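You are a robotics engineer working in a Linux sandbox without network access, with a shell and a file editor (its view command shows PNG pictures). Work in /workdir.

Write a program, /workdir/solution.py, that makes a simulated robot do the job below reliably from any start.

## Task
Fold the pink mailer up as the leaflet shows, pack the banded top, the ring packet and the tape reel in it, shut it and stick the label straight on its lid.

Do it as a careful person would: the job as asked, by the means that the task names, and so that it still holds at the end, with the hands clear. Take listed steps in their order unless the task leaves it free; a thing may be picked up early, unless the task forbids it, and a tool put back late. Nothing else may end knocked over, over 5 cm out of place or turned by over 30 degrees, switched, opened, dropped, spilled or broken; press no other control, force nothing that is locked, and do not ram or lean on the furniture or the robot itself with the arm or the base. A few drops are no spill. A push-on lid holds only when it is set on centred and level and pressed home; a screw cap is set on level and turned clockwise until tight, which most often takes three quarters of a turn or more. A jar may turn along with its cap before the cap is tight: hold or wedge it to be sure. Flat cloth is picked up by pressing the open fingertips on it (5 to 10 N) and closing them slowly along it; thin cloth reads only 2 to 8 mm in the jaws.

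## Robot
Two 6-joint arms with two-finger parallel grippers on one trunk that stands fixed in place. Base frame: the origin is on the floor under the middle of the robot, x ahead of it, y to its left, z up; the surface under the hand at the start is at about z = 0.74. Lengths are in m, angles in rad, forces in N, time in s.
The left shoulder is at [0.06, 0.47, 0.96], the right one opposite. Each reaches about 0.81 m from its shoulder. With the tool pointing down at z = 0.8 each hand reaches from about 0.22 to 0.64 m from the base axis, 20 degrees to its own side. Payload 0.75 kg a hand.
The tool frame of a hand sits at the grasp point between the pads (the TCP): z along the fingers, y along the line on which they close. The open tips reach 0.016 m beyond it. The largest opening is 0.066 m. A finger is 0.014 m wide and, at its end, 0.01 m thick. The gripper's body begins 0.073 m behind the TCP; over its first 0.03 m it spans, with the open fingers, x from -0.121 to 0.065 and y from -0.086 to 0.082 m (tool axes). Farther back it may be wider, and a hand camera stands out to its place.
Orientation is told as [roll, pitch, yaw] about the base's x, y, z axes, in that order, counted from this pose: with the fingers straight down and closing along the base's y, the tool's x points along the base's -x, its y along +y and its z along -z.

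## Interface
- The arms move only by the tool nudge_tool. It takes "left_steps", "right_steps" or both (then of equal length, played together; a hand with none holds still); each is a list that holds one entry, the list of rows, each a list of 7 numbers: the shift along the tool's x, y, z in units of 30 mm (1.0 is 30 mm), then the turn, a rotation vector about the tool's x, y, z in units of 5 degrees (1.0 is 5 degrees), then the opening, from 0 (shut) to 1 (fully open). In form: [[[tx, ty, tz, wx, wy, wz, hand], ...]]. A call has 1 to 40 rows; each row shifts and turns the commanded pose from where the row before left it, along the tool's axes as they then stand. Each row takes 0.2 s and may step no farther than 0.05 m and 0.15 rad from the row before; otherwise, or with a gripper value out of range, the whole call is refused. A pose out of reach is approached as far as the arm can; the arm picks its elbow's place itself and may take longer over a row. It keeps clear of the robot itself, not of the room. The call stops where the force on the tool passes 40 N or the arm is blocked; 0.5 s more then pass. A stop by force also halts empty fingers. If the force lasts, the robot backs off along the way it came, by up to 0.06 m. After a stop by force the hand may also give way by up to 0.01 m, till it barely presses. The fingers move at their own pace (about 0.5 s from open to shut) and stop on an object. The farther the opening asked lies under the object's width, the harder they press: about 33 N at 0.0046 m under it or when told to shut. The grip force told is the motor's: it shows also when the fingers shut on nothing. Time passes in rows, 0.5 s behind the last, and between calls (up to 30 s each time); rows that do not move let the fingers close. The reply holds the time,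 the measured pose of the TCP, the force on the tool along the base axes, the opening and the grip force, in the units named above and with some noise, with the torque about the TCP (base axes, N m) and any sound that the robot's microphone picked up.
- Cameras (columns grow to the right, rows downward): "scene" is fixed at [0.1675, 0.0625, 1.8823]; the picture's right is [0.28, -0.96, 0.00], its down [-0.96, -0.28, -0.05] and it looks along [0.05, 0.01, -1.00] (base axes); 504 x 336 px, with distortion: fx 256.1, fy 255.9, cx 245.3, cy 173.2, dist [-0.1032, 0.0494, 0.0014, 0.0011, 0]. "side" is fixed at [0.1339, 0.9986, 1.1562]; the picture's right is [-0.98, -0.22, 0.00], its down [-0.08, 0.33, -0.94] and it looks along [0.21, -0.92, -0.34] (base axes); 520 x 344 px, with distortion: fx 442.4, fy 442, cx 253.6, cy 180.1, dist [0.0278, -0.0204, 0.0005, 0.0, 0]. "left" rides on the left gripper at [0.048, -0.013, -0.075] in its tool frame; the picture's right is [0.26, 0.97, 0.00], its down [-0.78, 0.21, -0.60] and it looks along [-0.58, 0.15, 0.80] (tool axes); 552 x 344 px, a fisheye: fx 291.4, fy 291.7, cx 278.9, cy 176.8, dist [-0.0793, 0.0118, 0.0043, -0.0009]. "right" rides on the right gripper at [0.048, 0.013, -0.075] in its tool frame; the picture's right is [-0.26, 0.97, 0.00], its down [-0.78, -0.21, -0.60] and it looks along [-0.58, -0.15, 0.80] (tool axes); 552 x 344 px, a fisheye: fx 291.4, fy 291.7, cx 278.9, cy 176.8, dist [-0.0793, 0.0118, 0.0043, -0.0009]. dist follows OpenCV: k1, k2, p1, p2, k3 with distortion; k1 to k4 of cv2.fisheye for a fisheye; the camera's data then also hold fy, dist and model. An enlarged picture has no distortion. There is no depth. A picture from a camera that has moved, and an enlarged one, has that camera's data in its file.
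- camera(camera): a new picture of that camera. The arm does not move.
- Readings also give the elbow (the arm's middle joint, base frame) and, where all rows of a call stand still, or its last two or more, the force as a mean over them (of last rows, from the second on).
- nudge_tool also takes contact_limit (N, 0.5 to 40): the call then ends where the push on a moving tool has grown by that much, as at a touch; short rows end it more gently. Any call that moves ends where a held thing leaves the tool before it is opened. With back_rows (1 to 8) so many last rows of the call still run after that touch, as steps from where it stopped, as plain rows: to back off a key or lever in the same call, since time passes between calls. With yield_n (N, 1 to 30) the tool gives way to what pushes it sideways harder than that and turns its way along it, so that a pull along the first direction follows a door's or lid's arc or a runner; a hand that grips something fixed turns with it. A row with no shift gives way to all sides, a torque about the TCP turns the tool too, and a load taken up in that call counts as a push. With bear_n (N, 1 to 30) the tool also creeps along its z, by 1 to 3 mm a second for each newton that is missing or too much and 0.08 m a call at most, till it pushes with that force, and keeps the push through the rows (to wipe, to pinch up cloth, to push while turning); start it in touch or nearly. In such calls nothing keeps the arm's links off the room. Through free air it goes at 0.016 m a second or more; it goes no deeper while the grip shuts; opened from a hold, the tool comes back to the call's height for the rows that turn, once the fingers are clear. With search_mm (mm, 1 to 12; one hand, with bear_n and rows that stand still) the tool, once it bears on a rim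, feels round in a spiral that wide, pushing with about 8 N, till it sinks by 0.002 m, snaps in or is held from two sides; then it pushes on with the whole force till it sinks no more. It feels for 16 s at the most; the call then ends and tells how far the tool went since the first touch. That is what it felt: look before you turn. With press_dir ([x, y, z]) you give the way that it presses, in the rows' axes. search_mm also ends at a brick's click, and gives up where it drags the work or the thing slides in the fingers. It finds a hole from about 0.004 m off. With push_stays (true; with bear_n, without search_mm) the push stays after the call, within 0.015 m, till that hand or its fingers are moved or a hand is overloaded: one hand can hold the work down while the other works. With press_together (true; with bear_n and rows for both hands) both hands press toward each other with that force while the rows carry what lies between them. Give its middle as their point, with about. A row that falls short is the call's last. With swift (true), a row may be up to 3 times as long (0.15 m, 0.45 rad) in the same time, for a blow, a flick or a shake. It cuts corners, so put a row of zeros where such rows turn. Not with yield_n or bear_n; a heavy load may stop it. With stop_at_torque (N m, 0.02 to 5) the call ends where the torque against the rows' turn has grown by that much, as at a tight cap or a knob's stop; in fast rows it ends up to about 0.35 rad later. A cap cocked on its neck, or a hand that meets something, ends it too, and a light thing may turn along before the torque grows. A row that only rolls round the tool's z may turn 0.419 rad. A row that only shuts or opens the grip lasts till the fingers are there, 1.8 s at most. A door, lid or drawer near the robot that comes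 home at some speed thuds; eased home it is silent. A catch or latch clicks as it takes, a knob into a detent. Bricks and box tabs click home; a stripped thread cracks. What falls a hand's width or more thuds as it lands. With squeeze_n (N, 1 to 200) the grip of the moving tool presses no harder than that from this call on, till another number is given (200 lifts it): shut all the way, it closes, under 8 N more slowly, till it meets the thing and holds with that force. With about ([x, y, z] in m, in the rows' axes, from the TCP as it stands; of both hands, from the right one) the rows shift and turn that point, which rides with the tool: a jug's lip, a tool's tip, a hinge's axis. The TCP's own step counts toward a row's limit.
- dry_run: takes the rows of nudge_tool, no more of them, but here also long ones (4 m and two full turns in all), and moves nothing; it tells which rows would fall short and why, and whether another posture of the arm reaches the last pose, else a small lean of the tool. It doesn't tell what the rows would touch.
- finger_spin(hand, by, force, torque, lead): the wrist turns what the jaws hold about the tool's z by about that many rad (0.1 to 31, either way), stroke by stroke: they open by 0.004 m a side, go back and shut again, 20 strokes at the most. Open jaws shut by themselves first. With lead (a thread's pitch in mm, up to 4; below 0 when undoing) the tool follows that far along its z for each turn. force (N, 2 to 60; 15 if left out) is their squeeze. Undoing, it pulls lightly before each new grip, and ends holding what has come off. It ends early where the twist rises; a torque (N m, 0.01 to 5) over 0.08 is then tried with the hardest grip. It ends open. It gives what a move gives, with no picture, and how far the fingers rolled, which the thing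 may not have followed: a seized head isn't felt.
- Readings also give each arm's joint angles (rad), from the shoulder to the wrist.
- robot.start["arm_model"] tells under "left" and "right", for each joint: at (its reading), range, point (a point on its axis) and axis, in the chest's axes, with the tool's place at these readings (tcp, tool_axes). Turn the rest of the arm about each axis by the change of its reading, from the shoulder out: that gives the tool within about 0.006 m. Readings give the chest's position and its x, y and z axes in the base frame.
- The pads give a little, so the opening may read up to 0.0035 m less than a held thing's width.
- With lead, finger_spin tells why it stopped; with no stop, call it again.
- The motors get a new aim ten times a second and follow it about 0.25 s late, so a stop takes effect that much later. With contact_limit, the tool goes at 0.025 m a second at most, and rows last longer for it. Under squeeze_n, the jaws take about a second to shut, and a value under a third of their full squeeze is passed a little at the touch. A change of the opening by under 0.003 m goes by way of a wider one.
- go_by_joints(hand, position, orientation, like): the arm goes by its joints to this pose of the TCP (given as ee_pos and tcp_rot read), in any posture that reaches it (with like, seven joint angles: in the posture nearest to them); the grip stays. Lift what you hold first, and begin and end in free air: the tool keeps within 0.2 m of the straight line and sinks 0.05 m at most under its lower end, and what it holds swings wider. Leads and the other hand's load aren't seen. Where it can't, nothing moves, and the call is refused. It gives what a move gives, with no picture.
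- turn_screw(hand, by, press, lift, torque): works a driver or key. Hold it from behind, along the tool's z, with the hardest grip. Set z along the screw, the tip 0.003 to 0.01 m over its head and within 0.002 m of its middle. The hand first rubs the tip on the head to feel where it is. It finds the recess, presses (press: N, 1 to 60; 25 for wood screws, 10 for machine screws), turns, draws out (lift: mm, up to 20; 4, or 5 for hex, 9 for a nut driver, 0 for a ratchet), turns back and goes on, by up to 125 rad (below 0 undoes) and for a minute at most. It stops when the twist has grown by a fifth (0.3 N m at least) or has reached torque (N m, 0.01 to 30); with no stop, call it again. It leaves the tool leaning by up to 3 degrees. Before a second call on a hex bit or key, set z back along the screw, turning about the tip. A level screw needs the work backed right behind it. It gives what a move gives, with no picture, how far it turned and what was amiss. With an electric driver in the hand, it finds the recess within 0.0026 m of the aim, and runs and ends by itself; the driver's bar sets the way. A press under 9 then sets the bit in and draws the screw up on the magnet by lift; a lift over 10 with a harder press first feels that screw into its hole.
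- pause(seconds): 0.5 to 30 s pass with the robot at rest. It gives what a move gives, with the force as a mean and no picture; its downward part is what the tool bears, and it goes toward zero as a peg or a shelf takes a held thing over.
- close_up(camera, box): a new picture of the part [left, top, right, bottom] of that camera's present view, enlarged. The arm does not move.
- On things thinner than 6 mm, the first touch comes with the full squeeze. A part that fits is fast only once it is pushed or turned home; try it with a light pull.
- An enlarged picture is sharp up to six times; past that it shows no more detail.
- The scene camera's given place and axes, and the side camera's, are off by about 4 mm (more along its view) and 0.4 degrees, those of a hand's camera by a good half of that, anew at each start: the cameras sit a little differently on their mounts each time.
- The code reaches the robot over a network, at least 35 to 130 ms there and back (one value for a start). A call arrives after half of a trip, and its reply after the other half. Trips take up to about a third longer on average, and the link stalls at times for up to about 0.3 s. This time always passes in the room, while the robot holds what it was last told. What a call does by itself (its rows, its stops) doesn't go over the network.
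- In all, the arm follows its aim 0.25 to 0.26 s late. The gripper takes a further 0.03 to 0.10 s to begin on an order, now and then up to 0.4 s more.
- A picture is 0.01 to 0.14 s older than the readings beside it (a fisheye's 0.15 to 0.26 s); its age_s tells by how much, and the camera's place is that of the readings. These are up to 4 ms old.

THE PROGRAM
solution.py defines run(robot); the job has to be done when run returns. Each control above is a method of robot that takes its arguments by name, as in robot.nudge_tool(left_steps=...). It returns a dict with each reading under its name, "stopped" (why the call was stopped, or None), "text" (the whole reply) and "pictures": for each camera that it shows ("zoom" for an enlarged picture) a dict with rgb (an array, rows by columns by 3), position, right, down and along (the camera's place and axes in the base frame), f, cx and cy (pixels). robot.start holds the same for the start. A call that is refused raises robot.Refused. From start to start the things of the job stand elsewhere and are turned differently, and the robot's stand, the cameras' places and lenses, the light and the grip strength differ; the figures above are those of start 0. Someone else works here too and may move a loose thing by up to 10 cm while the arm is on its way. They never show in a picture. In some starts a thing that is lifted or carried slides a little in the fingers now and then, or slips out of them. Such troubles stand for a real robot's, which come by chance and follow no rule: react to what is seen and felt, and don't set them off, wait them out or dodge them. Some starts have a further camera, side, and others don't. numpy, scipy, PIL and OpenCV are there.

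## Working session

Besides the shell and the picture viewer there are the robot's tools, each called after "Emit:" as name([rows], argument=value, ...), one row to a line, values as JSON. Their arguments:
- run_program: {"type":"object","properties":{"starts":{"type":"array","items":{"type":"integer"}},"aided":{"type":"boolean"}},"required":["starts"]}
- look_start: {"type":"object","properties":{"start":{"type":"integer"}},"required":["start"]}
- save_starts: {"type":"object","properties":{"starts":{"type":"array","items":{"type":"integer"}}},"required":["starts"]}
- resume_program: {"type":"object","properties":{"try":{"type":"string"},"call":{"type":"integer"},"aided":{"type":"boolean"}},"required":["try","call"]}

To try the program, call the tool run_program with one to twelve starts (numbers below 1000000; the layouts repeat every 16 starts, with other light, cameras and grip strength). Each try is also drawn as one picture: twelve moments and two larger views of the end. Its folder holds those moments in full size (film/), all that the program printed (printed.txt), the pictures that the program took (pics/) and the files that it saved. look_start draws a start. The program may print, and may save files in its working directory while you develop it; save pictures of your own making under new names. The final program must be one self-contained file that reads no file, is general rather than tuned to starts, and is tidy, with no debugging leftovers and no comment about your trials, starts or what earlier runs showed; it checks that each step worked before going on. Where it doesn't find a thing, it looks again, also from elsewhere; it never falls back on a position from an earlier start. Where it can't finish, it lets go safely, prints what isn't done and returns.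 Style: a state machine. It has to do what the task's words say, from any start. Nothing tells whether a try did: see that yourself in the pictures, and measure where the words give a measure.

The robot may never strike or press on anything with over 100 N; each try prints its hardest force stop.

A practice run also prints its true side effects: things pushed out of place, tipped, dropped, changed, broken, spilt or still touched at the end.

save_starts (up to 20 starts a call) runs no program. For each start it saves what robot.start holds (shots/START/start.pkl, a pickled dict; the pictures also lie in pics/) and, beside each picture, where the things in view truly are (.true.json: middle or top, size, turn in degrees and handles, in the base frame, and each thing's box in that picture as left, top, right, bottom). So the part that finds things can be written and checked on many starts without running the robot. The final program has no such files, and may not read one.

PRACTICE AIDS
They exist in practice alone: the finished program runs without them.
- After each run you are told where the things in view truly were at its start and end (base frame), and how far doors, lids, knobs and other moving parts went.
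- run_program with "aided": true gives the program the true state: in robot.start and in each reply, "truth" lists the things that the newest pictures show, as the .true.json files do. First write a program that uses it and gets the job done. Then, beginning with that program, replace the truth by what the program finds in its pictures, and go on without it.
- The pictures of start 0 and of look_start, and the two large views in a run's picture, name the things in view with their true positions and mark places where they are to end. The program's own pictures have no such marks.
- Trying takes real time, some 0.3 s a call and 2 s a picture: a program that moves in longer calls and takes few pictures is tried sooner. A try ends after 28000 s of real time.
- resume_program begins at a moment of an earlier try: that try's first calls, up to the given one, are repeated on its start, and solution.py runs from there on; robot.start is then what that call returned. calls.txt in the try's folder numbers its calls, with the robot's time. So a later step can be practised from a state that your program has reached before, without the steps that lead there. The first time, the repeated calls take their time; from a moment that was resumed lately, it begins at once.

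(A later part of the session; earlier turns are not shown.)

View /workdir/v/a.png

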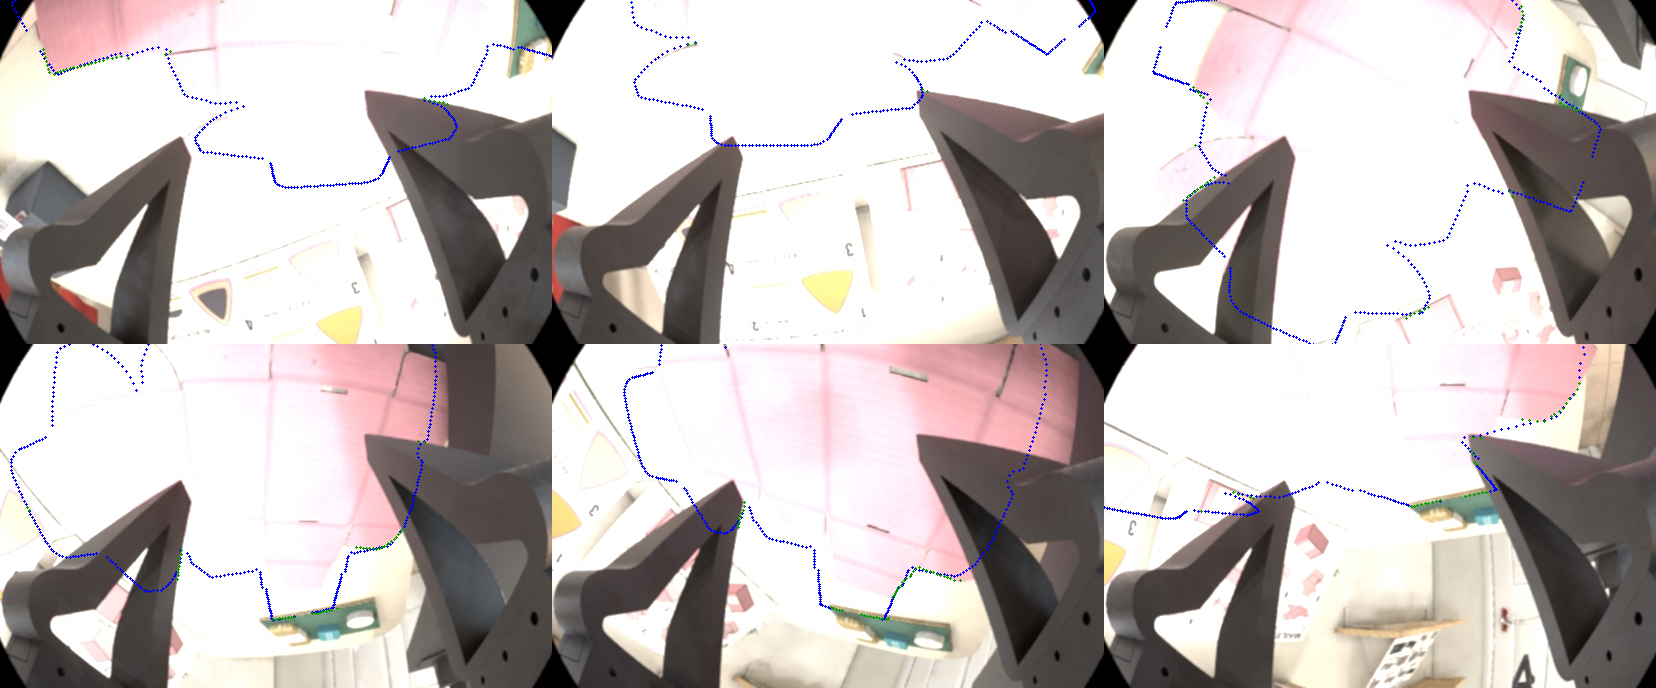

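```bash
cd /workdir; ls; wc -l src/*.py; cat solution.py; cat dev.py
```

```text
__pycache__
an1.py
an2.py
an3.py
an4.py
an5.py
an6.py
an7.py
an8.py
an9.py
cal.pkl
clear.py
dev.py
ex1.py
ex2.py
fk.py
kin.py
kq.py
lab0.py
lay.py
lk.py
mont.py
old090
old095
old101
opt.py
p1.py
pics
pr.sh
r.py
rect0.py
reg.py
rehearse.py
runs
s_ears.py
sh.py
shots
solution.py
src
stages.py
start0
t1.py
t10.py
t11.py
t12.py
t13.py
t14.py
t15.py
t16.py
t17.py
t18.py
t19.py
t2.py
t20.py
t21.py
t22.py
t23.py
t24.py
t3.py
t30.py
t31.py
t32.py
t4.py
t5.py
t6.py
t7.py
t8.py
t9.py
tab.py
tr.sh
v
vis.py
  485 src/a_base.py
  152 src/a_goods.py
  339 src/b_move.py
  752 src/c_work.py
  277 src/d_job.py
 2005 total
import sys; sys.path.insert(0,'/workdir')
from dev import whole
def run(robot): whole(robot)
# development harness: loads src/*.py into one module and hooks notes, traces, checkpoints and snapshots in from outside
import sys,types,glob,pickle,os,json,traceback,time
def load():
    m=types.ModuleType('job'); sys.modules['job']=m
    for f in sorted(glob.glob('/workdir/src/*.py')): exec(compile(open(f).read(),f,'exec'),m.__dict__)
    return m
J=load(); globals().update({k:v for k,v in J.__dict__.items() if not k.startswith('__') and k!='run'})
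np.set_printoptions(precision=3,suppress=True,linewidth=200)
G=types.SimpleNamespace(job=None,sn=0,snaps=(),stop=None,has_side=True,notes=None,side=None)
def note(*a): print(*a,file=G.notes or sys.stdout)
def short(n): return n.replace('pink mailer ','').replace(' wall top',' top').replace(' wall','').replace('tuck flap','tuck').replace('lid wing','wing')
def abbr(n): return {'lid':'Lid','tuck':'Tk'}.get(n) or ''.join(w[0] for w in n.split()).upper()
def true_folds(T): return {short(n):t['now'] for n,t in T.items() if 'now' in t}
def ints(x): return '('+','.join(str(int(round(v))) for v in x)+')'
def truth_text(job,since=1):
    r=job.body.robot; T=r.truth
    s=' '.join('%s%d'%(abbr(short(n)),round(t['now'])) for n,t in sorted(T.items()) if t['n']>r.n-since and 'now' in t and abs(t['now'])>2.5)
    m=T.get('pink mailer')
    if m and m['n']>r.n-since and job.place is not None: s+=' | box%s y%.1f t%s'%(ints(job.place.local(m['centre'])),m['yaw']+90-np.degrees(job.place.x[2]),m['tilt'])
    return s
def hands_text(job):
    if job.place is None: return ''
    return ' '.join('%s%s e%s F%s w%.0f'%(h[0].upper(),ints(job.place.local(a.pose()[0])),ints(job.body.error(h)@job.place.R/MM),ints(a.load@job.place.R),a.width/MM) for h,a in job.arms.items() if a.pose()[0][2]<1.0)
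def caller():
    return '<'.join([f.name for f in traceback.extract_stack() if f.filename.endswith(('c_work.py','d_job.py')) and f.name not in('go','go2','fly','run','enter','<genexpr>','<listcomp>')][::-1][:2])
class Counted:
    def __init__(s,robot,n=0): s._r=robot; s.n=n; s.start=robot.start; s.Refused=robot.Refused; s.truth={}; s.last=robot.start
    def __getattr__(s,k):
        f=getattr(s._r,k)
        def g(**a):
            s.n+=1
            try: r=f(**a)
            except s.Refused as e: note('  [%d] REFUSED'%s.n,k,str(e)[:150]); raise
            for t in r.get('truth',[]):
                o=s.truth.get(t['name']); s.truth[t['name']]=dict(t,n=s.n)
                if o and 'mailer' not in t['name'] and np.linalg.norm(np.subtract(o['centre'],t['centre']))>0.012 and not G.job.carried and not any(w in caller() for w in('pick','peel','lay_')): note('  [%d] MOVED'%s.n,t['name'],o['centre'],o['n'],t['centre'],t['yaw'],t['tilt'])
            for l in r['text'].split('\n'):
                if 'heard' in l or 'fell short' in l or 'falls short' in l: note('  [%d] %s %s'%(s.n,caller(),l[:160]))
            if r['stopped']: note('  [%d] STOP'%s.n,caller(),r['stopped'][:160])
            if 'left_joint angles' in r: s.last=r
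            return r
        return g
def after(cls,name,fn):
    old=getattr(cls,name)
    def new(*a,**k):
        r=old(*a,**k); fn(r,*a,**k); return r
    setattr(cls,name,new)
def trace(r,body,name,**a):
    job=G.job; n=body.robot.n
    if name in('nudge_tool','go_by_joints','pause'):
        other_things=' '.join('%s%s y%d t%d'%(k.split()[-1],ints(job.place.local(t['centre'])),round(t['yaw']),round(t['tilt'])) for k,t in body.robot.truth.items() if t['n']==n and k in(*GOODS,'label') and job.place is not None and any(w in caller() for w in('pick','lay_','peel','dab','aside')))
        with open('trace.txt','a') as o: o.write('%d t%.0f %s%s: %s | %s %s\n'%(n,r['time_s'],'>'*(name=='go_by_joints'),caller(),hands_text(job),truth_text(job),other_things))
        if name=='nudge_tool' and any(w==caller().split('<')[0] for w in G.snaps): snap(job,caller().split('<')[0])
def snap(job,tag,cams=('side',),centre=(0,20,70),half=150):
    b=job.body; G.sn+=1
    if job.place is None: return
    for c in [c for c in cams if c!='side' or G.has_side] or ['scene']:
        if c=='side':
            if G.side is None: G.side=b.picture('side')
            v=G.side; P=job.place.at(centre); q=v.project(P); h=half*MM*v.data['f']/np.linalg.norm(P-v.t)
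            v=b.picture('side',[max(0,q[0]-1.5*h),max(0,q[1]-h),min(519,q[0]+1.5*h),min(343,q[1]+h)])
        elif c=='scene': v=b.from_above(job.place.at(np.array(centre)+np.array([[1,1,0],[-1,1,0],[1,-1,0],[-1,-1,0]])*half*0.8))
        else: v=b.picture(c)
        cv2.imwrite(f's{b.robot.n:03d}_{tag}_{c}.png',v.rgb[:,:,::-1])
def dump(tag,view,*rest):
    job=G.job; r=job.body.robot
    pickle.dump((dict(view.data,rgb=view.rgb),view.R,view.t,view.camera,[h for hand,a in job.arms.items() if hand!=view.camera for h in a.hulls()],{k:t for k,t in r.truth.items()},r.n,*rest),open(f'v{r.n:03d}_{tag}.pkl','wb'))
def undump(f):
    d,R,t,cam,hulls,T,n,*rest=pickle.load(open(f,'rb')); v=View(d); v.R,v.t,v.camera=R,t,cam; v.hide(hulls); return (v,T,n,*rest)
def measured(r,view,place,folds,spans):
    job=G.job; tf=true_folds(job.body.robot.truth); dump('look' if view.camera=='scene' else 'aside',view,place.x,folds,spans)
    note('  [%d] %s'%(job.body.robot.n,'look' if view.camera=='scene' else 'ASIDE'),ints((r[0].x-place.x)*[1000,1000,57.3]),'%.2f'%r[2],' '.join('%s%d'%(abbr(k),round(r[1].get(k,-99))) for k in spans),'||',truth_text(types.SimpleNamespace(body=job.body,place=r[0])))
def hook():
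    after(Body,'call',trace); after(J,'measure_mailer',measured)
    after(J,'fit_label',lambda r,view,place,centre,slope:(dump('label',view,place.x,centre,slope),note('  label fit',None if r is None else r*[1,1,57.3])))
    after(J,'find_good',lambda r,view,name,*a,**k:note('  find',name,view.camera,r,G.job.body.robot.truth.get(name,{}).get('centre')) if r is None or view.camera!='scene' else None)
    after(J,'calibrate_arms',lambda r,body,place,views:note('  calibrated',len(views),r.x))
    after(Work,'lift_edge',lambda r,s,hand,low:note('  edge',hand,low,r) if not r else None)
    after(Job,'make_room',lambda r,s:note('  least_x %.3f feeder %.3f line %.3f'%(s.least_x,s.feeder,s.line)))
    after(Body,'picture',lambda r,b,cam,box=None:dump('in',r,G.job.place.x,G.job.folds) if caller().startswith('lay_in') else dump('pick',r,G.job.place.x,G.job.folds) if caller().startswith('pick') else None)
    enter=Job.enter
    def entered(job,*state):
        r=job.body.robot; job.body.robot=None
        pickle.dump((r.n,r.last['time_s'],r.last['left_joint angles']+r.last['right_joint angles'],state,job),open('ck%03d_%s.pkl'%(r.n,state[0]),'wb')); job.body.robot=r
        note('== [%d] t%.0f'%(r.n,r.last['time_s']),*[s for s in state if not isinstance(s,tuple)])
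        if G.stop and G.stop(state): return None
        try: return enter(job,*state)
        except Exception as e:
            note('  [%d] TROUBLE'%r.n,repr(e)[:200],caller_of(e)); note('     ',hands_text(job),'|',truth_text(job,3)); snap(job,'trouble',('scene','side'),half=230)
            if not isinstance(e,Trouble): note(traceback.format_exc()[-600:])
            raise
    Job.enter=entered
def caller_of(e): return '<'.join(['%s:%d'%(f.name,f.lineno) for f in traceback.extract_tb(e.__traceback__) if f.filename.endswith(('c_work.py','d_job.py')) and f.name not in('go','fly','enter')][::-1][:3])
def restore(robot):
    best=[]
    for f in sorted(glob.glob('/workdir/runs/*/ck[0-9]*.pkl'),key=os.path.getmtime,reverse=True)[:3000]:
        if os.path.dirname(f)==os.getcwd() or os.path.basename(os.path.dirname(f)).split('_')[1]!=os.getcwd().split('_')[-1] and 'start' in os.getcwd(): continue
        try: n,t,q,state,job=pickle.load(open(f,'rb'))
        except Exception: continue
        d=np.abs(np.array(q)-(robot.start['left_joint angles']+robot.start['right_joint angles'])).max()
        if abs(t-robot.start['time_s'])<5 and d<0.03 and (G.match is None or G.match in f): best.append((round(abs(t-robot.start['time_s'])+100*d,2),f,n,state,job))
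    if not best: raise Exception('no checkpoint at %s'%robot.start['time_s'])
    _,f,n,state,job=min(best,key=lambda b:b[:2]); job.body.robot=Counted(robot,n); note('restored',f,os.getcwd()); return job,state
def begin(robot,snaps=(),stop=None,match=None):
    G.notes=open('notes.txt','w',buffering=1); G.snaps,G.stop,G.match=snaps,stop,match; hook()
    if robot.start['time_s']>1:
        job,state=restore(robot); G.has_side=getattr(job,'has_side',True)
    else:
        job,state=Job(Counted(robot)),None; job.has_side=G.has_side='side' in robot.start['pictures']
    G.job=job; return job,state
def whole(robot,first=None,**k):
    job,state=begin(robot,**k)
    if first or state: Job.survey=lambda self:first or state
    job.run(); snap(job,'end',('scene','side'),centre=(0,0,70),half=110); note('END undone:',job.undone,'t%.0f'%job.body.robot.last['time_s'],truth_text(job,2))
    T=job.body.robot.truth
    if 'label' in T and 'pink mailer lid' in T:
        a=np.radians(T['pink mailer']['yaw']); note('    label-lid',ints(rot_z(a).T@(np.array(T['label']['centre'])-T['pink mailer lid']['centre'])*1000),'yaw %.1f'%(T['label']['yaw']-np.degrees(a)),'tilt',T['label']['tilt'],T['label'].get('foot_top_z'))
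def overlay(v,place,folds,scale=1):
    im=cv2.resize(v.rgb[:,:,::-1].copy(),None,fx=scale,fy=scale,interpolation=cv2.INTER_CUBIC)
    for q in v.project(rim_points(place,folds,v.t)):
        if abs(q).max()<3000: cv2.circle(im,tuple(np.round((q+0.5)*scale-0.5).astype(int).tolist()),1 if scale>1 else 0,(0,255,0),-1)
    return im
```

```bash
cd /workdir; cat src/d_job.py
```

```text
# ---------------------------------------------------------------- the state machine

TRIES = 4
FOLDING_X, ERECTING_X, STATION_X, STATION_Y = 0.415, 0.385, 0.355, 0.03
# While one hand works on a side wall, the other holds the flat flap or the finished wall opposite.
OPPOSITE = {"left": "flap", "right": "side"}
# After trouble a state is entered again, except for these, which start over from an earlier one.
START_OVER = {("lift_walls",): ("square_up",), ("press_home",): ("shut",), ("smooth_label",): ("stick_label",),
              **{("roll_side", h): ("erect_walls", h, OPPOSITE[h], 84, ("roll_side", h)) for h in HANDS}}
WALLS = {"back": (55, 100), "front": (55, 100)}
OPEN_LID = {"lid": (-6, 75), "tuck": (0, 115)}
ANY_LID = {**OPEN_LID, "lid": (-6, 102)}


class Job(Work):
    """Each state does one step, checks it, and gives the state that follows, with that state's arguments."""

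    def __init__(self, robot):
        super().__init__(robot)
        self.undone = ["fold the mailer up", *("pack the " + name for name in GOODS), "shut the lid", "stick the label on"]
        self.least_x = self.feeder = self.line = None

    def run(self):
        state, troubles = ("survey",), Counter()
        while state:
            try:
                state = self.enter(*state)
            except (Trouble, ValueError) as trouble:
                self.let_go()
                troubles[state] += 1
                if troubles[state] == TRIES:
                    print("Stopped: %s. Not done: %s." % (trouble, "; ".join(self.undone)))
                    return
                state = START_OVER.get(state, state)

    def enter(self, name, *arguments):
        return getattr(self, name)(*arguments)

    def done(self, goal):
        with suppress(ValueError):
            self.undone.remove(goal)

    # -- getting ready

    def survey(self):
        """Find the blank, and use it as the target by which arms and cameras are calibrated."""
        self.hands_off()
        self.limber()
        self.place, above = self.search_blank()
        views = [found for hand in HANDS for found in self.blank_views(hand)]
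        again = self.search_blank()[0]
        require(np.abs((again.x - self.place.x) / [0.003, 0.003, 0.02]).max() < 1, "the blank has moved")
        self.place = calibrate_arms(self.body, self.place, views)
        calibrate_scene(self.body, self.place, above)
        return ("make_room",)

    def make_room(self):
        """Choose the line on which the blank fits between the feeder and the board, and clear goods off it."""
        label = self.search_label()
        self.feeder = label.at(corners((-60, -20), (60, 100), 0))[:, 1].max()
        self.least_x = max(0.30, label.x[0] - 0.01)
        self.park("right")
        for _ in range(len(GOODS) + 1):
            view, low, high = next(self.table_views())
            plan = Plan(view, low, high, TABLE + BOARD, 0.003)
            self.line = np.clip(board_edge(plan) - 0.275, self.feeder + 0.25, max(0, self.feeder + 0.28))
            spots = {name: find_good(view, name, low, high, TABLE + 0.014) for name in GOODS}
            spots = {name: spot for name, spot in spots.items() if spot is not None}
            near = [name for name, spot in spots.items() if footprint(name, spot)[:, 1].min() < self.line + 0.268]
            if not near:
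                return ("square_up",)
            self.move_aside(near[0], spots, plan, self.line + 0.29)
        raise Trouble("the goods could not be moved out of the mailer's way")

    def square_up(self):
        """Lay the blank square to the robot, with its lid beyond the feeder."""
        self.hands_off()
        goal = Place(self.least_x, self.line, 0)
        for _ in range(6):
            self.look()
            if self.folds.get("back", 0) > 15:
                return ("fold_back",)
            if np.abs((goal.x - self.place.x) / [0.008, 0.012, 0.05]).max() < 1:
                return ("lift_walls",)
            self.shove(goal)
        raise Trouble("the mailer could not be squared up")

    # -- folding

    def lift_walls(self):
        """Get both long walls off the table."""
        self.hold("right", "floor")
        if self.folds.get("back", 0) <= 15:
            self.pinch_flap("left")
            self.unpin()
            self.loose = {"back": (0, 100)}
            self.tip_blank()
            self.break_creases()
            self.park("right")
            self.unpin()
            self.pin("left", "flap")
            self.look()
        require(self.folds["back"] > 15, "the back wall did not rise")
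        return ("fold_back",)

    def fold_back(self):
        """Fold the back wall far over, so that it springs back no farther than upright."""
        self.hold("left", "flap")
        for least in (81, 78, 70):
            self.drag(Place(max(0.37, self.least_x), self.line, 0))
            self.overfold_back(150)
            self.hold("left", "flap")
            if self.folds["back"] > least:
                return ("fold_front",)
        raise Trouble("the back wall does not stand")

    def fold_front(self):
        self.hold("left", "flap")
        self.drag(Place(FOLDING_X, self.line, 0))
        self.overfold_front(150)
        self.loose["front"] = (0, 100)
        self.hold("left", "flap")
        require(self.folds["front"] > 60, "the front wall does not stand")
        self.loose = dict(WALLS)
        return "fold_ears", "right"

    def fold_ears(self, hand):
        self.hold(other(hand), "flap")
        self.drag(Place(FOLDING_X, self.line, 0))
        for wall in WALLS:
            self.push_ear(hand, wall)
        self.spread_ears(hand)
        return ("fold_ears", "left") if hand == "right" else ("erect_walls", "left", "flap", 84, ("raise_side", "left"))

    def erect_walls(self, hand, spot, upright, then):
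        """Bring both long walls to an angle, or as near to it as they will stay."""
        self.hold(other(hand), spot)
        if spot == "flap":
            self.drag(Place(ERECTING_X, self.line, 0))
        self.loose.pop("front", None)
        for slack in (0, 2, 10):
            self.look_aside(hand, WALLS)
            leaning = [wall for wall in WALLS if self.folds[wall] < upright - slack]
            if not leaning:
                return then
            for wall in leaning:
                self.erect(hand, wall)
        raise Trouble("the long walls do not stay upright")

    def raise_side(self, hand):
        outer = hand + " outer"
        self.hold(other(hand), OPPOSITE[hand])
        self.loose[outer] = (0, 70)
        if self.folds.get(outer, 0) < 30:
            self.pinch_flap(hand)
            self.stand_flap(hand)
            self.hold(other(hand), OPPOSITE[hand])
        require(self.folds[outer] > 30, "the %s side wall did not rise" % hand)
        return "erect_walls", hand, OPPOSITE[hand], 83, ("roll_side", hand)

    def roll_side(self, hand):
        """Roll a side wall over the ears till its tab clicks."""
        clicks, outer = self.body.clicks, hand + " outer"
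        self.loose[outer] = (15, 92)
        self.roll_flap(hand)
        require(self.body.clicks > clicks, "the tab of the %s side wall did not click" % hand)
        del self.loose[outer]
        self.folds.update({outer: 90, hand + " top": 82, hand + " inner": 98})
        if hand == "left":
            return "shift", max(STATION_Y, self.feeder + 0.315), ("raise_side", "right")
        return "shift", STATION_Y, ("erect_walls", "right", "side", 79, ("shift", STATION_Y, ("pack", 0)))

    def shift(self, y, then):
        """Bring the mailer to where the hands have room beside it."""
        goal = Place(STATION_X, y, 0)
        for _ in range(3):
            self.hands_off()
            self.look()
            if np.abs((goal.x - self.place.x) / [0.015, 0.018, 0.1]).max() < 1:
                return then
            self.carry("left", goal)
        raise Trouble("the mailer did not slide along")

    # -- packing

    def pack(self, index):
        self.done("fold the mailer up")
        name = list(GOODS)[index]
        self.hands_off()
        self.look()
        spot = self.search_good(name)
        if (np.abs(self.place.local(vec(*spot[:2], TABLE))[:2]) > (70, 45)).any():
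            self.lay_in(name, spot)
        self.done("pack the " + name)
        return ("pack", index + 1) if index + 1 < len(GOODS) else ("fold_tuck",)

    # -- shutting

    def fold_tuck(self):
        self.hold("left", "side")
        self.look_aside("right", {**WALLS, **OPEN_LID})
        self.roll_tuck("right")
        self.look_aside("right", {**WALLS, **OPEN_LID})
        require(self.folds["tuck"] > 35, "the tuck flap is not folded")
        return self.next_wing()

    def next_wing(self):
        for hand in ("right", "left"):
            if self.folds.get(hand + " wing", 0) < 70:
                return "fold_wing", hand
        return ("shut",)

    def fold_wing(self, hand):
        """Fold a wing of the lid in, and check it from the other side, where it shows against the table."""
        wing = hand + " wing"
        self.hold(other(hand), "side")
        self.look_aside(hand, {**WALLS, **OPEN_LID})
        self.pinch_wing(hand)
        self.hands_off()
        self.look()
        self.folds[wing] = 0
        self.look_aside(other(hand), {wing: (0, 100), **WALLS, **OPEN_LID})
        require(self.folds[wing] >= 70, "the %s wing of the lid is not folded" % hand)
        return self.next_wing()

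    def shut(self, upright=76):
        self.hands_off()
        self.look()
        self.look_aside("left", {**WALLS, **ANY_LID})
        if self.lid_gap() < 20:
            return ("press_home",)
        if self.folds["front"] < upright:
            return "erect_walls", "left", "side", 79, ("shut", 0)
        self.park("left")
        self.tuck_in("left")
        return ("press_home",)

    def lid_gap(self):
        return 180 - self.folds["back"] - self.folds["lid"]

    def press_home(self):
        self.hands_off()
        self.look(ANY_LID, 0.4)
        self.look_aside("left", {**WALLS, **ANY_LID})
        require(self.lid_gap() < 20, "the lid has sprung open")
        self.press_lid("left")
        self.look_aside("left", {**WALLS, **ANY_LID})
        require(self.lid_gap() < 8, "the lid does not stay shut")
        self.done("shut the lid")
        return ("stick_label",)

    # -- the label

    def stick_label(self):
        self.hands_off()
        self.look()
        self.peel(self.search_label())
        self.lay_label()
        return ("smooth_label",)

    def smooth_label(self):
        self.hands_off()
        self.look(least=0.3)
        goal = self.label_goal()
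        self.dab(goal + [*self.see_label(goal, vec(0, 0))[:2], 0])
        self.hands_off()
        self.look(least=0.3)
        self.done("stick the label on")
        if abs(self.see_label(self.label_goal(), vec(0, 0))[2]) > np.radians(6):
            print("Not done: the label is on the lid, but not straight.")
        return None


def run(robot):
    Job(robot).run()
```

```bash
cd /workdir; sed -n 1,400p src/c_work.py
```

```text
# ---------------------------------------------------------------- the hands' work

# Where a hand presses the mailer down: fingertips, tool axes, opening, and how far aside it comes in.
HOLDS = {"floor": (vec(0, -15, 6), tool(0, 33), 0, 0), "floor front": (vec(0, -28, 6), tool(0, 33), 0, 0),
         "front": (vec(20, -75, 6), tool(0, 22, -90), 0, 0), "flap": (vec(142, 0, 6), tool(0, 33), 1, 0),
         "side": (vec(75, -14, 80), tool(0, 36), 0.72, 25)}
FLAP_END, FLAP_GRIP = (232.8, -22), (215, -22)
CARRY_HEIGHT = TABLE + 0.145


class Anchor:
    """A hand that presses the mailer down, with its pose and the mailer's place at one moment."""

    def __init__(self, arm, spot, place):
        self.arm, self.hand, self.spot, self.place = arm, arm.hand, spot, place
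        self.p, self.R = arm.pose()
        self.p[2] = arm.pose(arm.aim)[0][2]

    def place_now(self):
        """The card has gone where the hand has."""
        p, R = self.arm.pose()
        yaw = turn_of(R @ self.R.T)[2]
        return Place(*(p + rot_z(yaw) @ (self.place.origin - self.p))[:2], self.place.x[2] + yaw)

    def pose_for(self, goal):
        return goal.at(self.place.local(self.p)), goal.R @ self.place.R.T @ self.R


class Work:
    """The motions of the job, and what is known of the mailer. Poses in the mailer's frame are written for the right
    hand; the left hand's are their mirror images."""

    def __init__(self, robot):
        self.body = Body(robot)
        self.arms = self.body.arms
        self.place = None
        self.folds = {}
        self.loose = {}
        self.anchor = None
        self.carried = {}

    def way(self, hand, p=None, R=None, force=None, place=None, **rest):
        place = place or self.place
        mirror = np.diag([SIGN[hand], 1.0, 1.0])
        return Way(None if p is None else place.at(mirror @ p),
                   None if R is None else place.R @ mirror @ R @ np.diag([1.0, SIGN[hand], 1.0]),
                   force=None if force is None else place.R @ mirror @ force, **rest)

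    def tip(self, hand):
        return self.place.local(self.arms[hand].pose()[0]) * [SIGN[hand], 1, 1]

    def miss(self, hand):
        """How far (mm) the fingertips are from where they were sent."""
        return self.body.error(hand) @ self.place.R / MM * [SIGN[hand], 1, 1]

    def point(self, panel, uv, folds):
        """Where a point of a panel is with these folds."""
        R, t = panel_frames(folds)[panel]
        return R @ vec(*uv, CARD / 2) + t

    def go(self, hand, *ways, free=False, **options):
        self.body.move({hand: [self.way(hand, **w) for w in ways]}, free, **options)

    def fly(self, hand, p, R, like=PLAIN):
        way = self.way(hand, p, R)
        self.body.jump(hand, way.p, way.R, like)

    def park(self, hand):
        p = vec(0.30, -0.42 * SIGN[hand], 1.03)
        if np.linalg.norm(self.arms[hand].pose()[0] - p) > 0.01:
            self.body.jump(hand, p, DOWN)

    # -- letting go

    def put_back(self, hand):
        if hand in self.carried:
            p, R, width = self.carried.pop(hand)
            if self.arms[hand].width > width:
                here = self.arms[hand].pose()[0]
                self.body.move({hand: [Way(vec(*here[:2], max(here[2], CARRY_HEIGHT))), Way(vec(*p[:2], CARRY_HEIGHT), R),
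                                       Way(p + 0.02 * EZ), Way(p + 0.002 * EZ, speed=0.03)]}, holding=True)

    def withdraw(self, hand):
        arm = self.arms[hand]
        p, R = arm.pose()
        if p[2] < TABLE + 0.26:
            grip = max(arm.grip, min(1, arm.width / 0.066 + 0.2))
            self.body.move({hand: [Way(p, R, grip, 0 * EZ, rows=3), Way(rows=2)]}, squeeze_n=200)
            self.body.move({hand: [Way(p - 0.09 * R[:, 2], speed=0.05)]})
            self.body.move({hand: [Way(p - 0.09 * R[:, 2] + 0.05 * EZ)]})

    def let_go(self):
        """Put back what is carried, open the fingers, draw both hands out and park them; a pressing hand goes last."""
        last, self.anchor = self.anchor and self.anchor.hand, None
        for hand in sorted(HANDS, key=lambda h: h == last):
            for step in (self.put_back, self.withdraw, self.park):
                with suppress(Trouble):
                    step(hand)

    # -- finding and calibrating

    def limber(self):
        """Move both hands up, down, out and in through free air, to learn their joints' friction."""
        for x, y, z in ((0.36, 0.26, 0.93), (0.36, 0.26, 0.96), (0.40, 0.21, 0.96), (0.40, 0.21, 0.92), (0.36, 0.26, 0.94),
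                        (0.39, 0.22, 0.92), (0.39, 0.22, 0.96), (0.35, 0.27, 0.96), (0.35, 0.27, 0.92), (0.30, 0.42, 1.03)):
            self.body.move({h: [Way(vec(x, -y * SIGN[h], z), DOWN, 1, speed=0.1)] for h in HANDS}, free=True)

    def overlook(self, hand, x, y):
        """A picture of the table round a point, taken from above with a hand's camera."""
        R = DOWN @ rot_y(np.radians(20))
        self.body.jump(hand, vec(x - 0.04, y, 1.03), R)
        return self.body.picture(hand)

    def search_blank(self):
        """The flat blank's place, and an enlarged scene picture of it."""
        rough = find_blank(self.body.picture("scene"))
        for hand in HANDS:
            if rough is None:
                rough = find_blank(self.overlook(hand, 0.36, -0.1 * SIGN[hand]))
                self.park(hand)
        require(rough, "the flat mailer was not found")
        above = self.body.from_above(rough.at(blank_outline()[0]))
        place = fit_blank(above, rough)
        require(place, "the flat mailer was not found")
        return place, above

    def blank_views(self, hand):
        """Pictures of the blank from several sides, each with its camera located by it."""
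        views, square = [], Place(*self.place.x[:2], 0)
        ways = [self.way(hand, vec(u, v, w), tool(*angles), place=square, speed=0.12) for u, v, w, *angles in (
            (80, -10, 150, -60, 20, 30), (40, 60, 110, -80, 35, 0), (90, 40, 100, 20, 30, 80),
            (110, 0, 140, -30, 10, -30), (70, -20, 90, -70, 30, -70), (30, 30, 130, -30, 35, -20))]
        self.body.jump(hand, ways[0].p, ways[0].R)
        for way in ways:
            with suppress(Trouble):
                self.body.move({hand: [way, Way(rows=2)]}, free=True)
                view = self.body.picture(hand)
                views.append((view, locate_camera(view, self.place)))
        self.park(hand)
        return [(view, weight) for view, weight in views if weight is not None]

    def look(self, spans=None, least=0.55):
        """Find the mailer from above, with its loose folds and those in `spans`, each within its span of angles."""
        spans = {**self.loose, **(spans or {})}

        def picture(place, margin):
            poses = self.folds, {**self.folds, **{name: low for name, (low, _) in spans.items()}}
            return self.body.from_above(np.concatenate([rim_points(place, f, self.body.scene.t) for f in poses]), margin)

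        found = measure_mailer(picture(self.place, 0.05), self.place, self.folds, spans)
        if found[2] < 0.75:
            rough = find_mailer(picture(self.place, 0.16), self.place, self.folds)
            found = max(found, measure_mailer(picture(rough, 0.05), rough, self.folds, spans), key=lambda f: f[2])
        require(found[2] > least, "the mailer does not look as it should")
        self.believe(*found[:2])

    def believe(self, place, folds):
        self.place, self.folds = place, folds
        if self.anchor:
            self.anchor = Anchor(self.anchor.arm, self.anchor.spot, place)

    def look_aside(self, hand, spans):
        """Measure folds from the side with a hand's camera."""
        self.fly(hand, vec(182, 0, 238), tool(0, 35))
        self.go(hand, dict(grip=1, rows=3))
        place, folds, fit = measure_mailer(self.body.picture(hand), self.place, self.folds, spans)
        require(fit > 0.4, "the mailer does not look as it should from the side")
        self.believe(Place(place.x[0], *self.place.x[1:]), folds)

    # -- holding the mailer down and moving it

    def pin(self, hand, spot):
        """Stand the fingertips on the card and press."""
        p, R, grip, aside = HOLDS[spot]
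        self.fly(hand, p + [aside, 0, 90], R)
        self.go(hand, dict(p=p + [aside, 0, 25], R=R, grip=grip), dict(p=p + 10 * EZ), free=True)
        self.body.settle(hand)
        self.go(hand, dict(p=p, speed=0.02), dict(force=-14 * EZ))
        self.anchor = Anchor(self.arms[hand], spot, self.place)

    def unpin(self):
        anchor, self.anchor = self.anchor, None
        self.place = anchor.place_now()
        self.body.move({anchor.hand: [Way(*anchor.pose_for(self.place), force=0 * EZ)]})
        p, aside = self.tip(anchor.hand), HOLDS[anchor.spot][3]
        self.go(anchor.hand, dict(p=p + [aside / 2, 0, 25], speed=0.04), dict(p=p + [aside, 0, 90]), free=True)

    def hands_off(self):
        if self.anchor:
            self.park(other(self.anchor.hand))
            self.unpin()
        for hand in HANDS:
            self.park(hand)

    def hold(self, hand, spot):
        """Have one hand press the mailer down and the other one out of the way, and look."""
        if self.anchor and (self.anchor.hand, self.anchor.spot) == (hand, spot) and self.arms[hand].load[2] > 12:
            self.park(other(hand))
        else:
            self.hands_off()
            self.look()
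            self.pin(hand, spot)
        expected = self.place
        self.look()
        require(np.linalg.norm(self.place.origin - expected.origin) < 0.02, "the mailer has moved under the hand")

    def drag(self, goal):
        """Bring the mailer to a place with the hand that presses its side flap down; to turn it, with both hands."""
        for _ in range(4):
            off, anchors = np.abs((goal.x - self.place.x) / [0.012, 0.018, 0.07]), [self.anchor]
            if off.max() < 1:
                return
            if off[2] > 1:
                self.pin(other(self.anchor.hand), "flap")
                anchors.append(self.anchor)
            pull, path = 6 * unit(goal.origin - self.place.origin), np.linspace(self.place.x, goal.x, 4)[1:]
            self.body.move({a.hand: [Way(force=pull - 10 * EZ), *(Way(*a.pose_for(Place(*x)), speed=0.05) for x in path)]
                            for a in anchors})
            self.body.move({a.hand: [Way(*a.pose_for(a.place_now()), force=-14 * EZ)] for a in anchors})
            if len(anchors) > 1:
                self.unpin()
                self.park(anchors[1].hand)
            self.anchor, self.place = anchors[0], anchors[0].place_now()
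            self.look()
        raise Trouble("the mailer did not slide along")

    def shove(self, goal):
        """Drag the flat blank toward a place, with the shut fingers of each hand on a side flap."""
        start = self.place
        end = Place(*goal.x[:2], start.x[2] + np.clip(goal.x[2] - start.x[2], -0.36, 0.36))
        lag = np.clip(end.x - start.x, [-0.009, -0.004, -0.035], [0.009, 0.004, 0.035])
        stance = Place(np.clip(start.x[0], 0.29, 0.35), start.x[1], 0)

        def stand(height, place=start, **rest):
            ways = {h: self.way(h, vec(95, 0, height), tool(0, 15, 90), place=stance, **rest) for h in HANDS}
            return {h: Way(place.at(start.local(w.p)), place.R @ start.R.T @ w.R, 0, w.force, w.speed)
                    for h, w in ways.items()}

        def both(*steps, free=False):
            self.body.move({h: [s[h] for s in steps] for h in HANDS}, free)

        for hand, way in stand(90).items():
            if np.linalg.norm(turn_of(way.R.T @ self.arms[hand].pose()[1])) > 0.5:
                self.body.jump(hand, way.p, way.R)
        both(stand(90, speed=0.15), stand(12), free=True)
        both(stand(4, speed=0.03), stand(4, force=-6 * EZ))
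        both(*[stand(4, Place(*x), speed=0.05) for x in np.linspace(start.x, end.x + lag, 4)[1:]])
        both(stand(4, end, force=0 * EZ), stand(40, end))
        self.place = end

    # -- getting hold of a side flap

    def lift_edge(self, hand, low):
        """Lay the outer finger's pad against the end of a flat side flap, aiming `low` mm under the table's top, bend the
        flap up by friction and ease it back, which leaves its edge off the table. Tells whether the edge came along."""
        def raised(a, aside=(-2, 0, 0), push=10, **rest):
            edge = self.point("right inner", FLAP_END, {"right top": a / 2, "right inner": a / 2}) - (CARD / 2 + low) * EZ
            return dict(p=edge - pad_corner(R, grip, EX) + aside, R=R, grip=grip,
                        force=-push * np.interp(a, [20, 58], [1, 0.5]) * vec(cosd(a), 0, sind(a)), **{"speed": 0.05, **rest})

        arm, R, grip = self.arms[hand], pad_tool(0, 3), 0.85
        self.go(hand, raised(0, (10, 0, 30), 0, speed=0.1), raised(0, (6, 0, 10), 0), free=True)
        self.body.settle(hand)
        unloaded = arm.width
        self.go(hand, raised(0, (6, 0, 0), 0, speed=0.02), raised(0, rows=3), raised(6, rows=12), *map(raised, (12, 22, 33, 45)),
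                dict(rows=5))
        caught = arm.width - unloaded > 0.4 * MM
        self.go(hand, *map(raised, (33, 22, 15) if caught else ()), raised(15, (10, 0, 0), 0), free=True)
        return caught

    def pinch_flap(self, hand):
        """Swing up the end of a side flap and shut the fingers on it. The other hand presses the card down."""
        def raised(a, away=0):
            R = pad_tool(0, np.interp(a, [12, 62], [10, 28]))
            edge = self.point("right inner", FLAP_END, {"right top": a})
            return dict(p=edge - 28 * R[:, 1] * np.sign(R[0, 1]) + 15 * R[:, 2] + away * EX, R=R, grip=0.85, speed=0.06,
                        force=vec(-cosd(a), 0, -sind(a)) * np.interp(a, [30, 55], [4, 0]) * (away == 0))

        self.fly(hand, vec(*FLAP_GRIP, 90), pad_tool(0, 8))
        if self.folds.pop(hand + " top", 0) < 10:
            for low in (1.8, 2.5, 2.5, 4, 4):
                if self.lift_edge(hand, low):
                    break
        self.go(hand, dict(raised(12.5, 12), speed=0.03), free=True)
        self.go(hand, dict(raised(12.5), rows=3), *[raised(a) for a in np.linspace(12.5, 62, 8)[1:]])
        self.go(hand, dict(p=self.point("right inner", FLAP_GRIP, {"right top": 62}), grip=0.12, rows=5), dict(grip=0),
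                dict(rows=2))
        self.check_pinch(hand)
        self.folds[hand + " top"] = 15

    def check_pinch(self, hand):
        require(self.arms[hand].width > 1.2 * MM, "the %s hand does not hold the card" % hand)

    # -- the back and front walls

    def fork(self, a, crease="back"):
        """The right hand's pose with the lid between its open fingers, when the back wall stands at this angle, or
        when the whole blank is raised by this angle about the front crease."""
        R, grip = tool(0, 60, np.interp(a, [10, 146], [80, -35])), np.interp(a, [100, 101], [1, 0.5])
        p = against(R, {"back": a}, ["lid"], (60, np.interp(a, [30, 100], [171, 151])), -1, grip)
        if crease == "front":
            p = p + 98 * vec(0, cosd(a) - 1, sind(a))
        return dict(p=np.maximum(p, [-np.inf, -np.inf, 41]), R=R, grip=grip)

    def enter_fork(self, a):
        entry = self.fork(a)
        self.fly("right", vec(200, 100, 200), entry["R"], SIDE_ON + [0, 0, 0, 0, 0, 0.7])
        self.go("right", dict(entry, p=entry["p"] + [95, 0, 30]), dict(entry, p=entry["p"] + [90, 0, 0]),
                dict(entry, speed=0.05), free=True)
        require(np.linalg.norm(self.miss("right")) < 10, "no finger got under the lid")

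    def swing_fork(self, start, end, crease="back"):
        angles = np.linspace(start, end, int(abs(end - start) / 9) + 2)[1:]
        self.go("right", *[self.fork(a, crease) for a in angles], free=True)

    def leave_fork(self, a):
        leave = self.fork(a)
        self.go("right", dict(p=leave["p"] - 110 * leave["R"][:, 2]), free=True)

    def tip_blank(self):
        """Tip the blank about its front edge by the pinched left flap, and hand it over to a finger under the lid."""
        p, R = self.tip("left"), pad_tool(0, 28)
        pitch, pivot = turn(np.radians(10) * EX), vec(0, -121, 0)
        tipped = dict(p=pitch @ (p - pivot) + pivot + 2 * EZ, R=pitch @ R, speed=0.04)
        self.go("left", tipped)
        self.place = Place(max(self.place.x[0], 0.33), *self.place.x[1:])
        self.go("left", tipped)
        self.check_pinch("left")
        self.enter_fork(0)
        self.go("left", dict(p=p + 15 * EZ, R=R, speed=0.04), dict(grip=0.6), dict(p=p + 15 * EZ - 70 * R[:, 2]))

    def break_creases(self):
        """With a finger under the lid, bend the creases of both long walls, so that these stay off the table."""
        self.pin("left", "front")
        self.swing_fork(6, 58, "front")
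        self.swing_fork(58, 10, "front")
        self.unpin()
        self.folds["front"] = 15
        self.pin("left", "floor front")
        self.swing_fork(15, 78)
        self.swing_fork(78, 20)
        self.leave_fork(20)
        self.folds["back"] = 30

    def overfold_back(self, angle):
        rest = self.folds["back"]
        self.enter_fork(rest - 10)
        self.swing_fork(rest - 10, angle)
        self.body.call("pause", seconds=20)
        self.swing_fork(angle, 68)
        self.leave_fork(68)
        self.folds["back"] = 80

    def overfold_front(self, angle):
        def push(a, grip=0.5):
            R = pad_tool(-90, np.interp(a, [50, 110], [10, 32]), 8, 90)
            if a < 65:
                p = self.point("front", (30, -121.3), {"front": a}) - pad_corner(R, grip, -EY)
                p = p + R[:, 2] * np.interp(a, [12, 22], [10, 16])
            else:
                p = against(R, {"front": a}, ["front"], (25, -104), 1, grip)
            along = vec(0, cosd(a), -sind(a))
            return dict(p=p, R=R, grip=grip, speed=0.06, force=along * np.interp(a, [25, 55], [4, 0]))

        rest = np.clip(self.folds["front"], 12, 64)
        entry, leave = dict(push(rest, 1), force=0 * EZ), push(68)
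        self.fly("right", entry["p"] + [0, -8, 80], entry["R"])
        self.go("right", dict(entry, p=entry["p"] + [0, -8, 30]), dict(entry, p=entry["p"] + [0, -8, 0]), free=True)
        self.go("right", dict(push(rest, 1), rows=3), *[push(a, np.interp(a, [45, 70], [1, 0.6])) for a in np.linspace(rest, 70, 7)[1:]])
        self.go("right", *[push(a) for a in np.linspace(70, angle, 9)[1:]], free=True)
        self.body.call("pause", seconds=20)
        self.go("right", *[push(a) for a in np.linspace(angle, 68, 7)[1:]], dict(p=leave["p"] - 50 * leave["R"][:, 2]),
                dict(p=vec(190, -100, 150)), free=True)
        self.folds["front"] = 78

    def erect(self, hand, wall):
        """Push a long wall in from outside until it is upright."""
        R, panel, uv = (tool(-10, 30), "front", (35, -110)) if wall == "front" else (tool(20, 60), "right wing", (86, 138))
        away = EY if wall == "back" else -EY

        def touch(a):
            return against(R, {wall: a}, [panel], uv)

        before, after = touch(self.folds[wall]) + 12 * away, touch(86) + 14 * away
        aside = vec(20, 0, 50) if wall == "front" else vec(85, 10, 20)
        self.fly(hand, before + aside + [40, 0, 60], R)
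        self.go(hand, dict(p=before + aside, R=R, grip=0), dict(p=before), free=True)
        self.go(hand, dict(p=touch(95), speed=0.04), dict(rows=3))
        self.go(hand, dict(p=after, speed=0.04), dict(p=after + aside), dict(p=after + aside + [40, 0, 60], speed=0.12), free=True)
        self.folds[wall] = 86

    # -- the ears and the side walls

    def push_ear(self, hand, wall, angle=116):
        """Push an ear in with the shut fingers, low down, so that its wall stays as it stands."""
        ear = "right %s ear" % wall

        def push(a, force=0):
```

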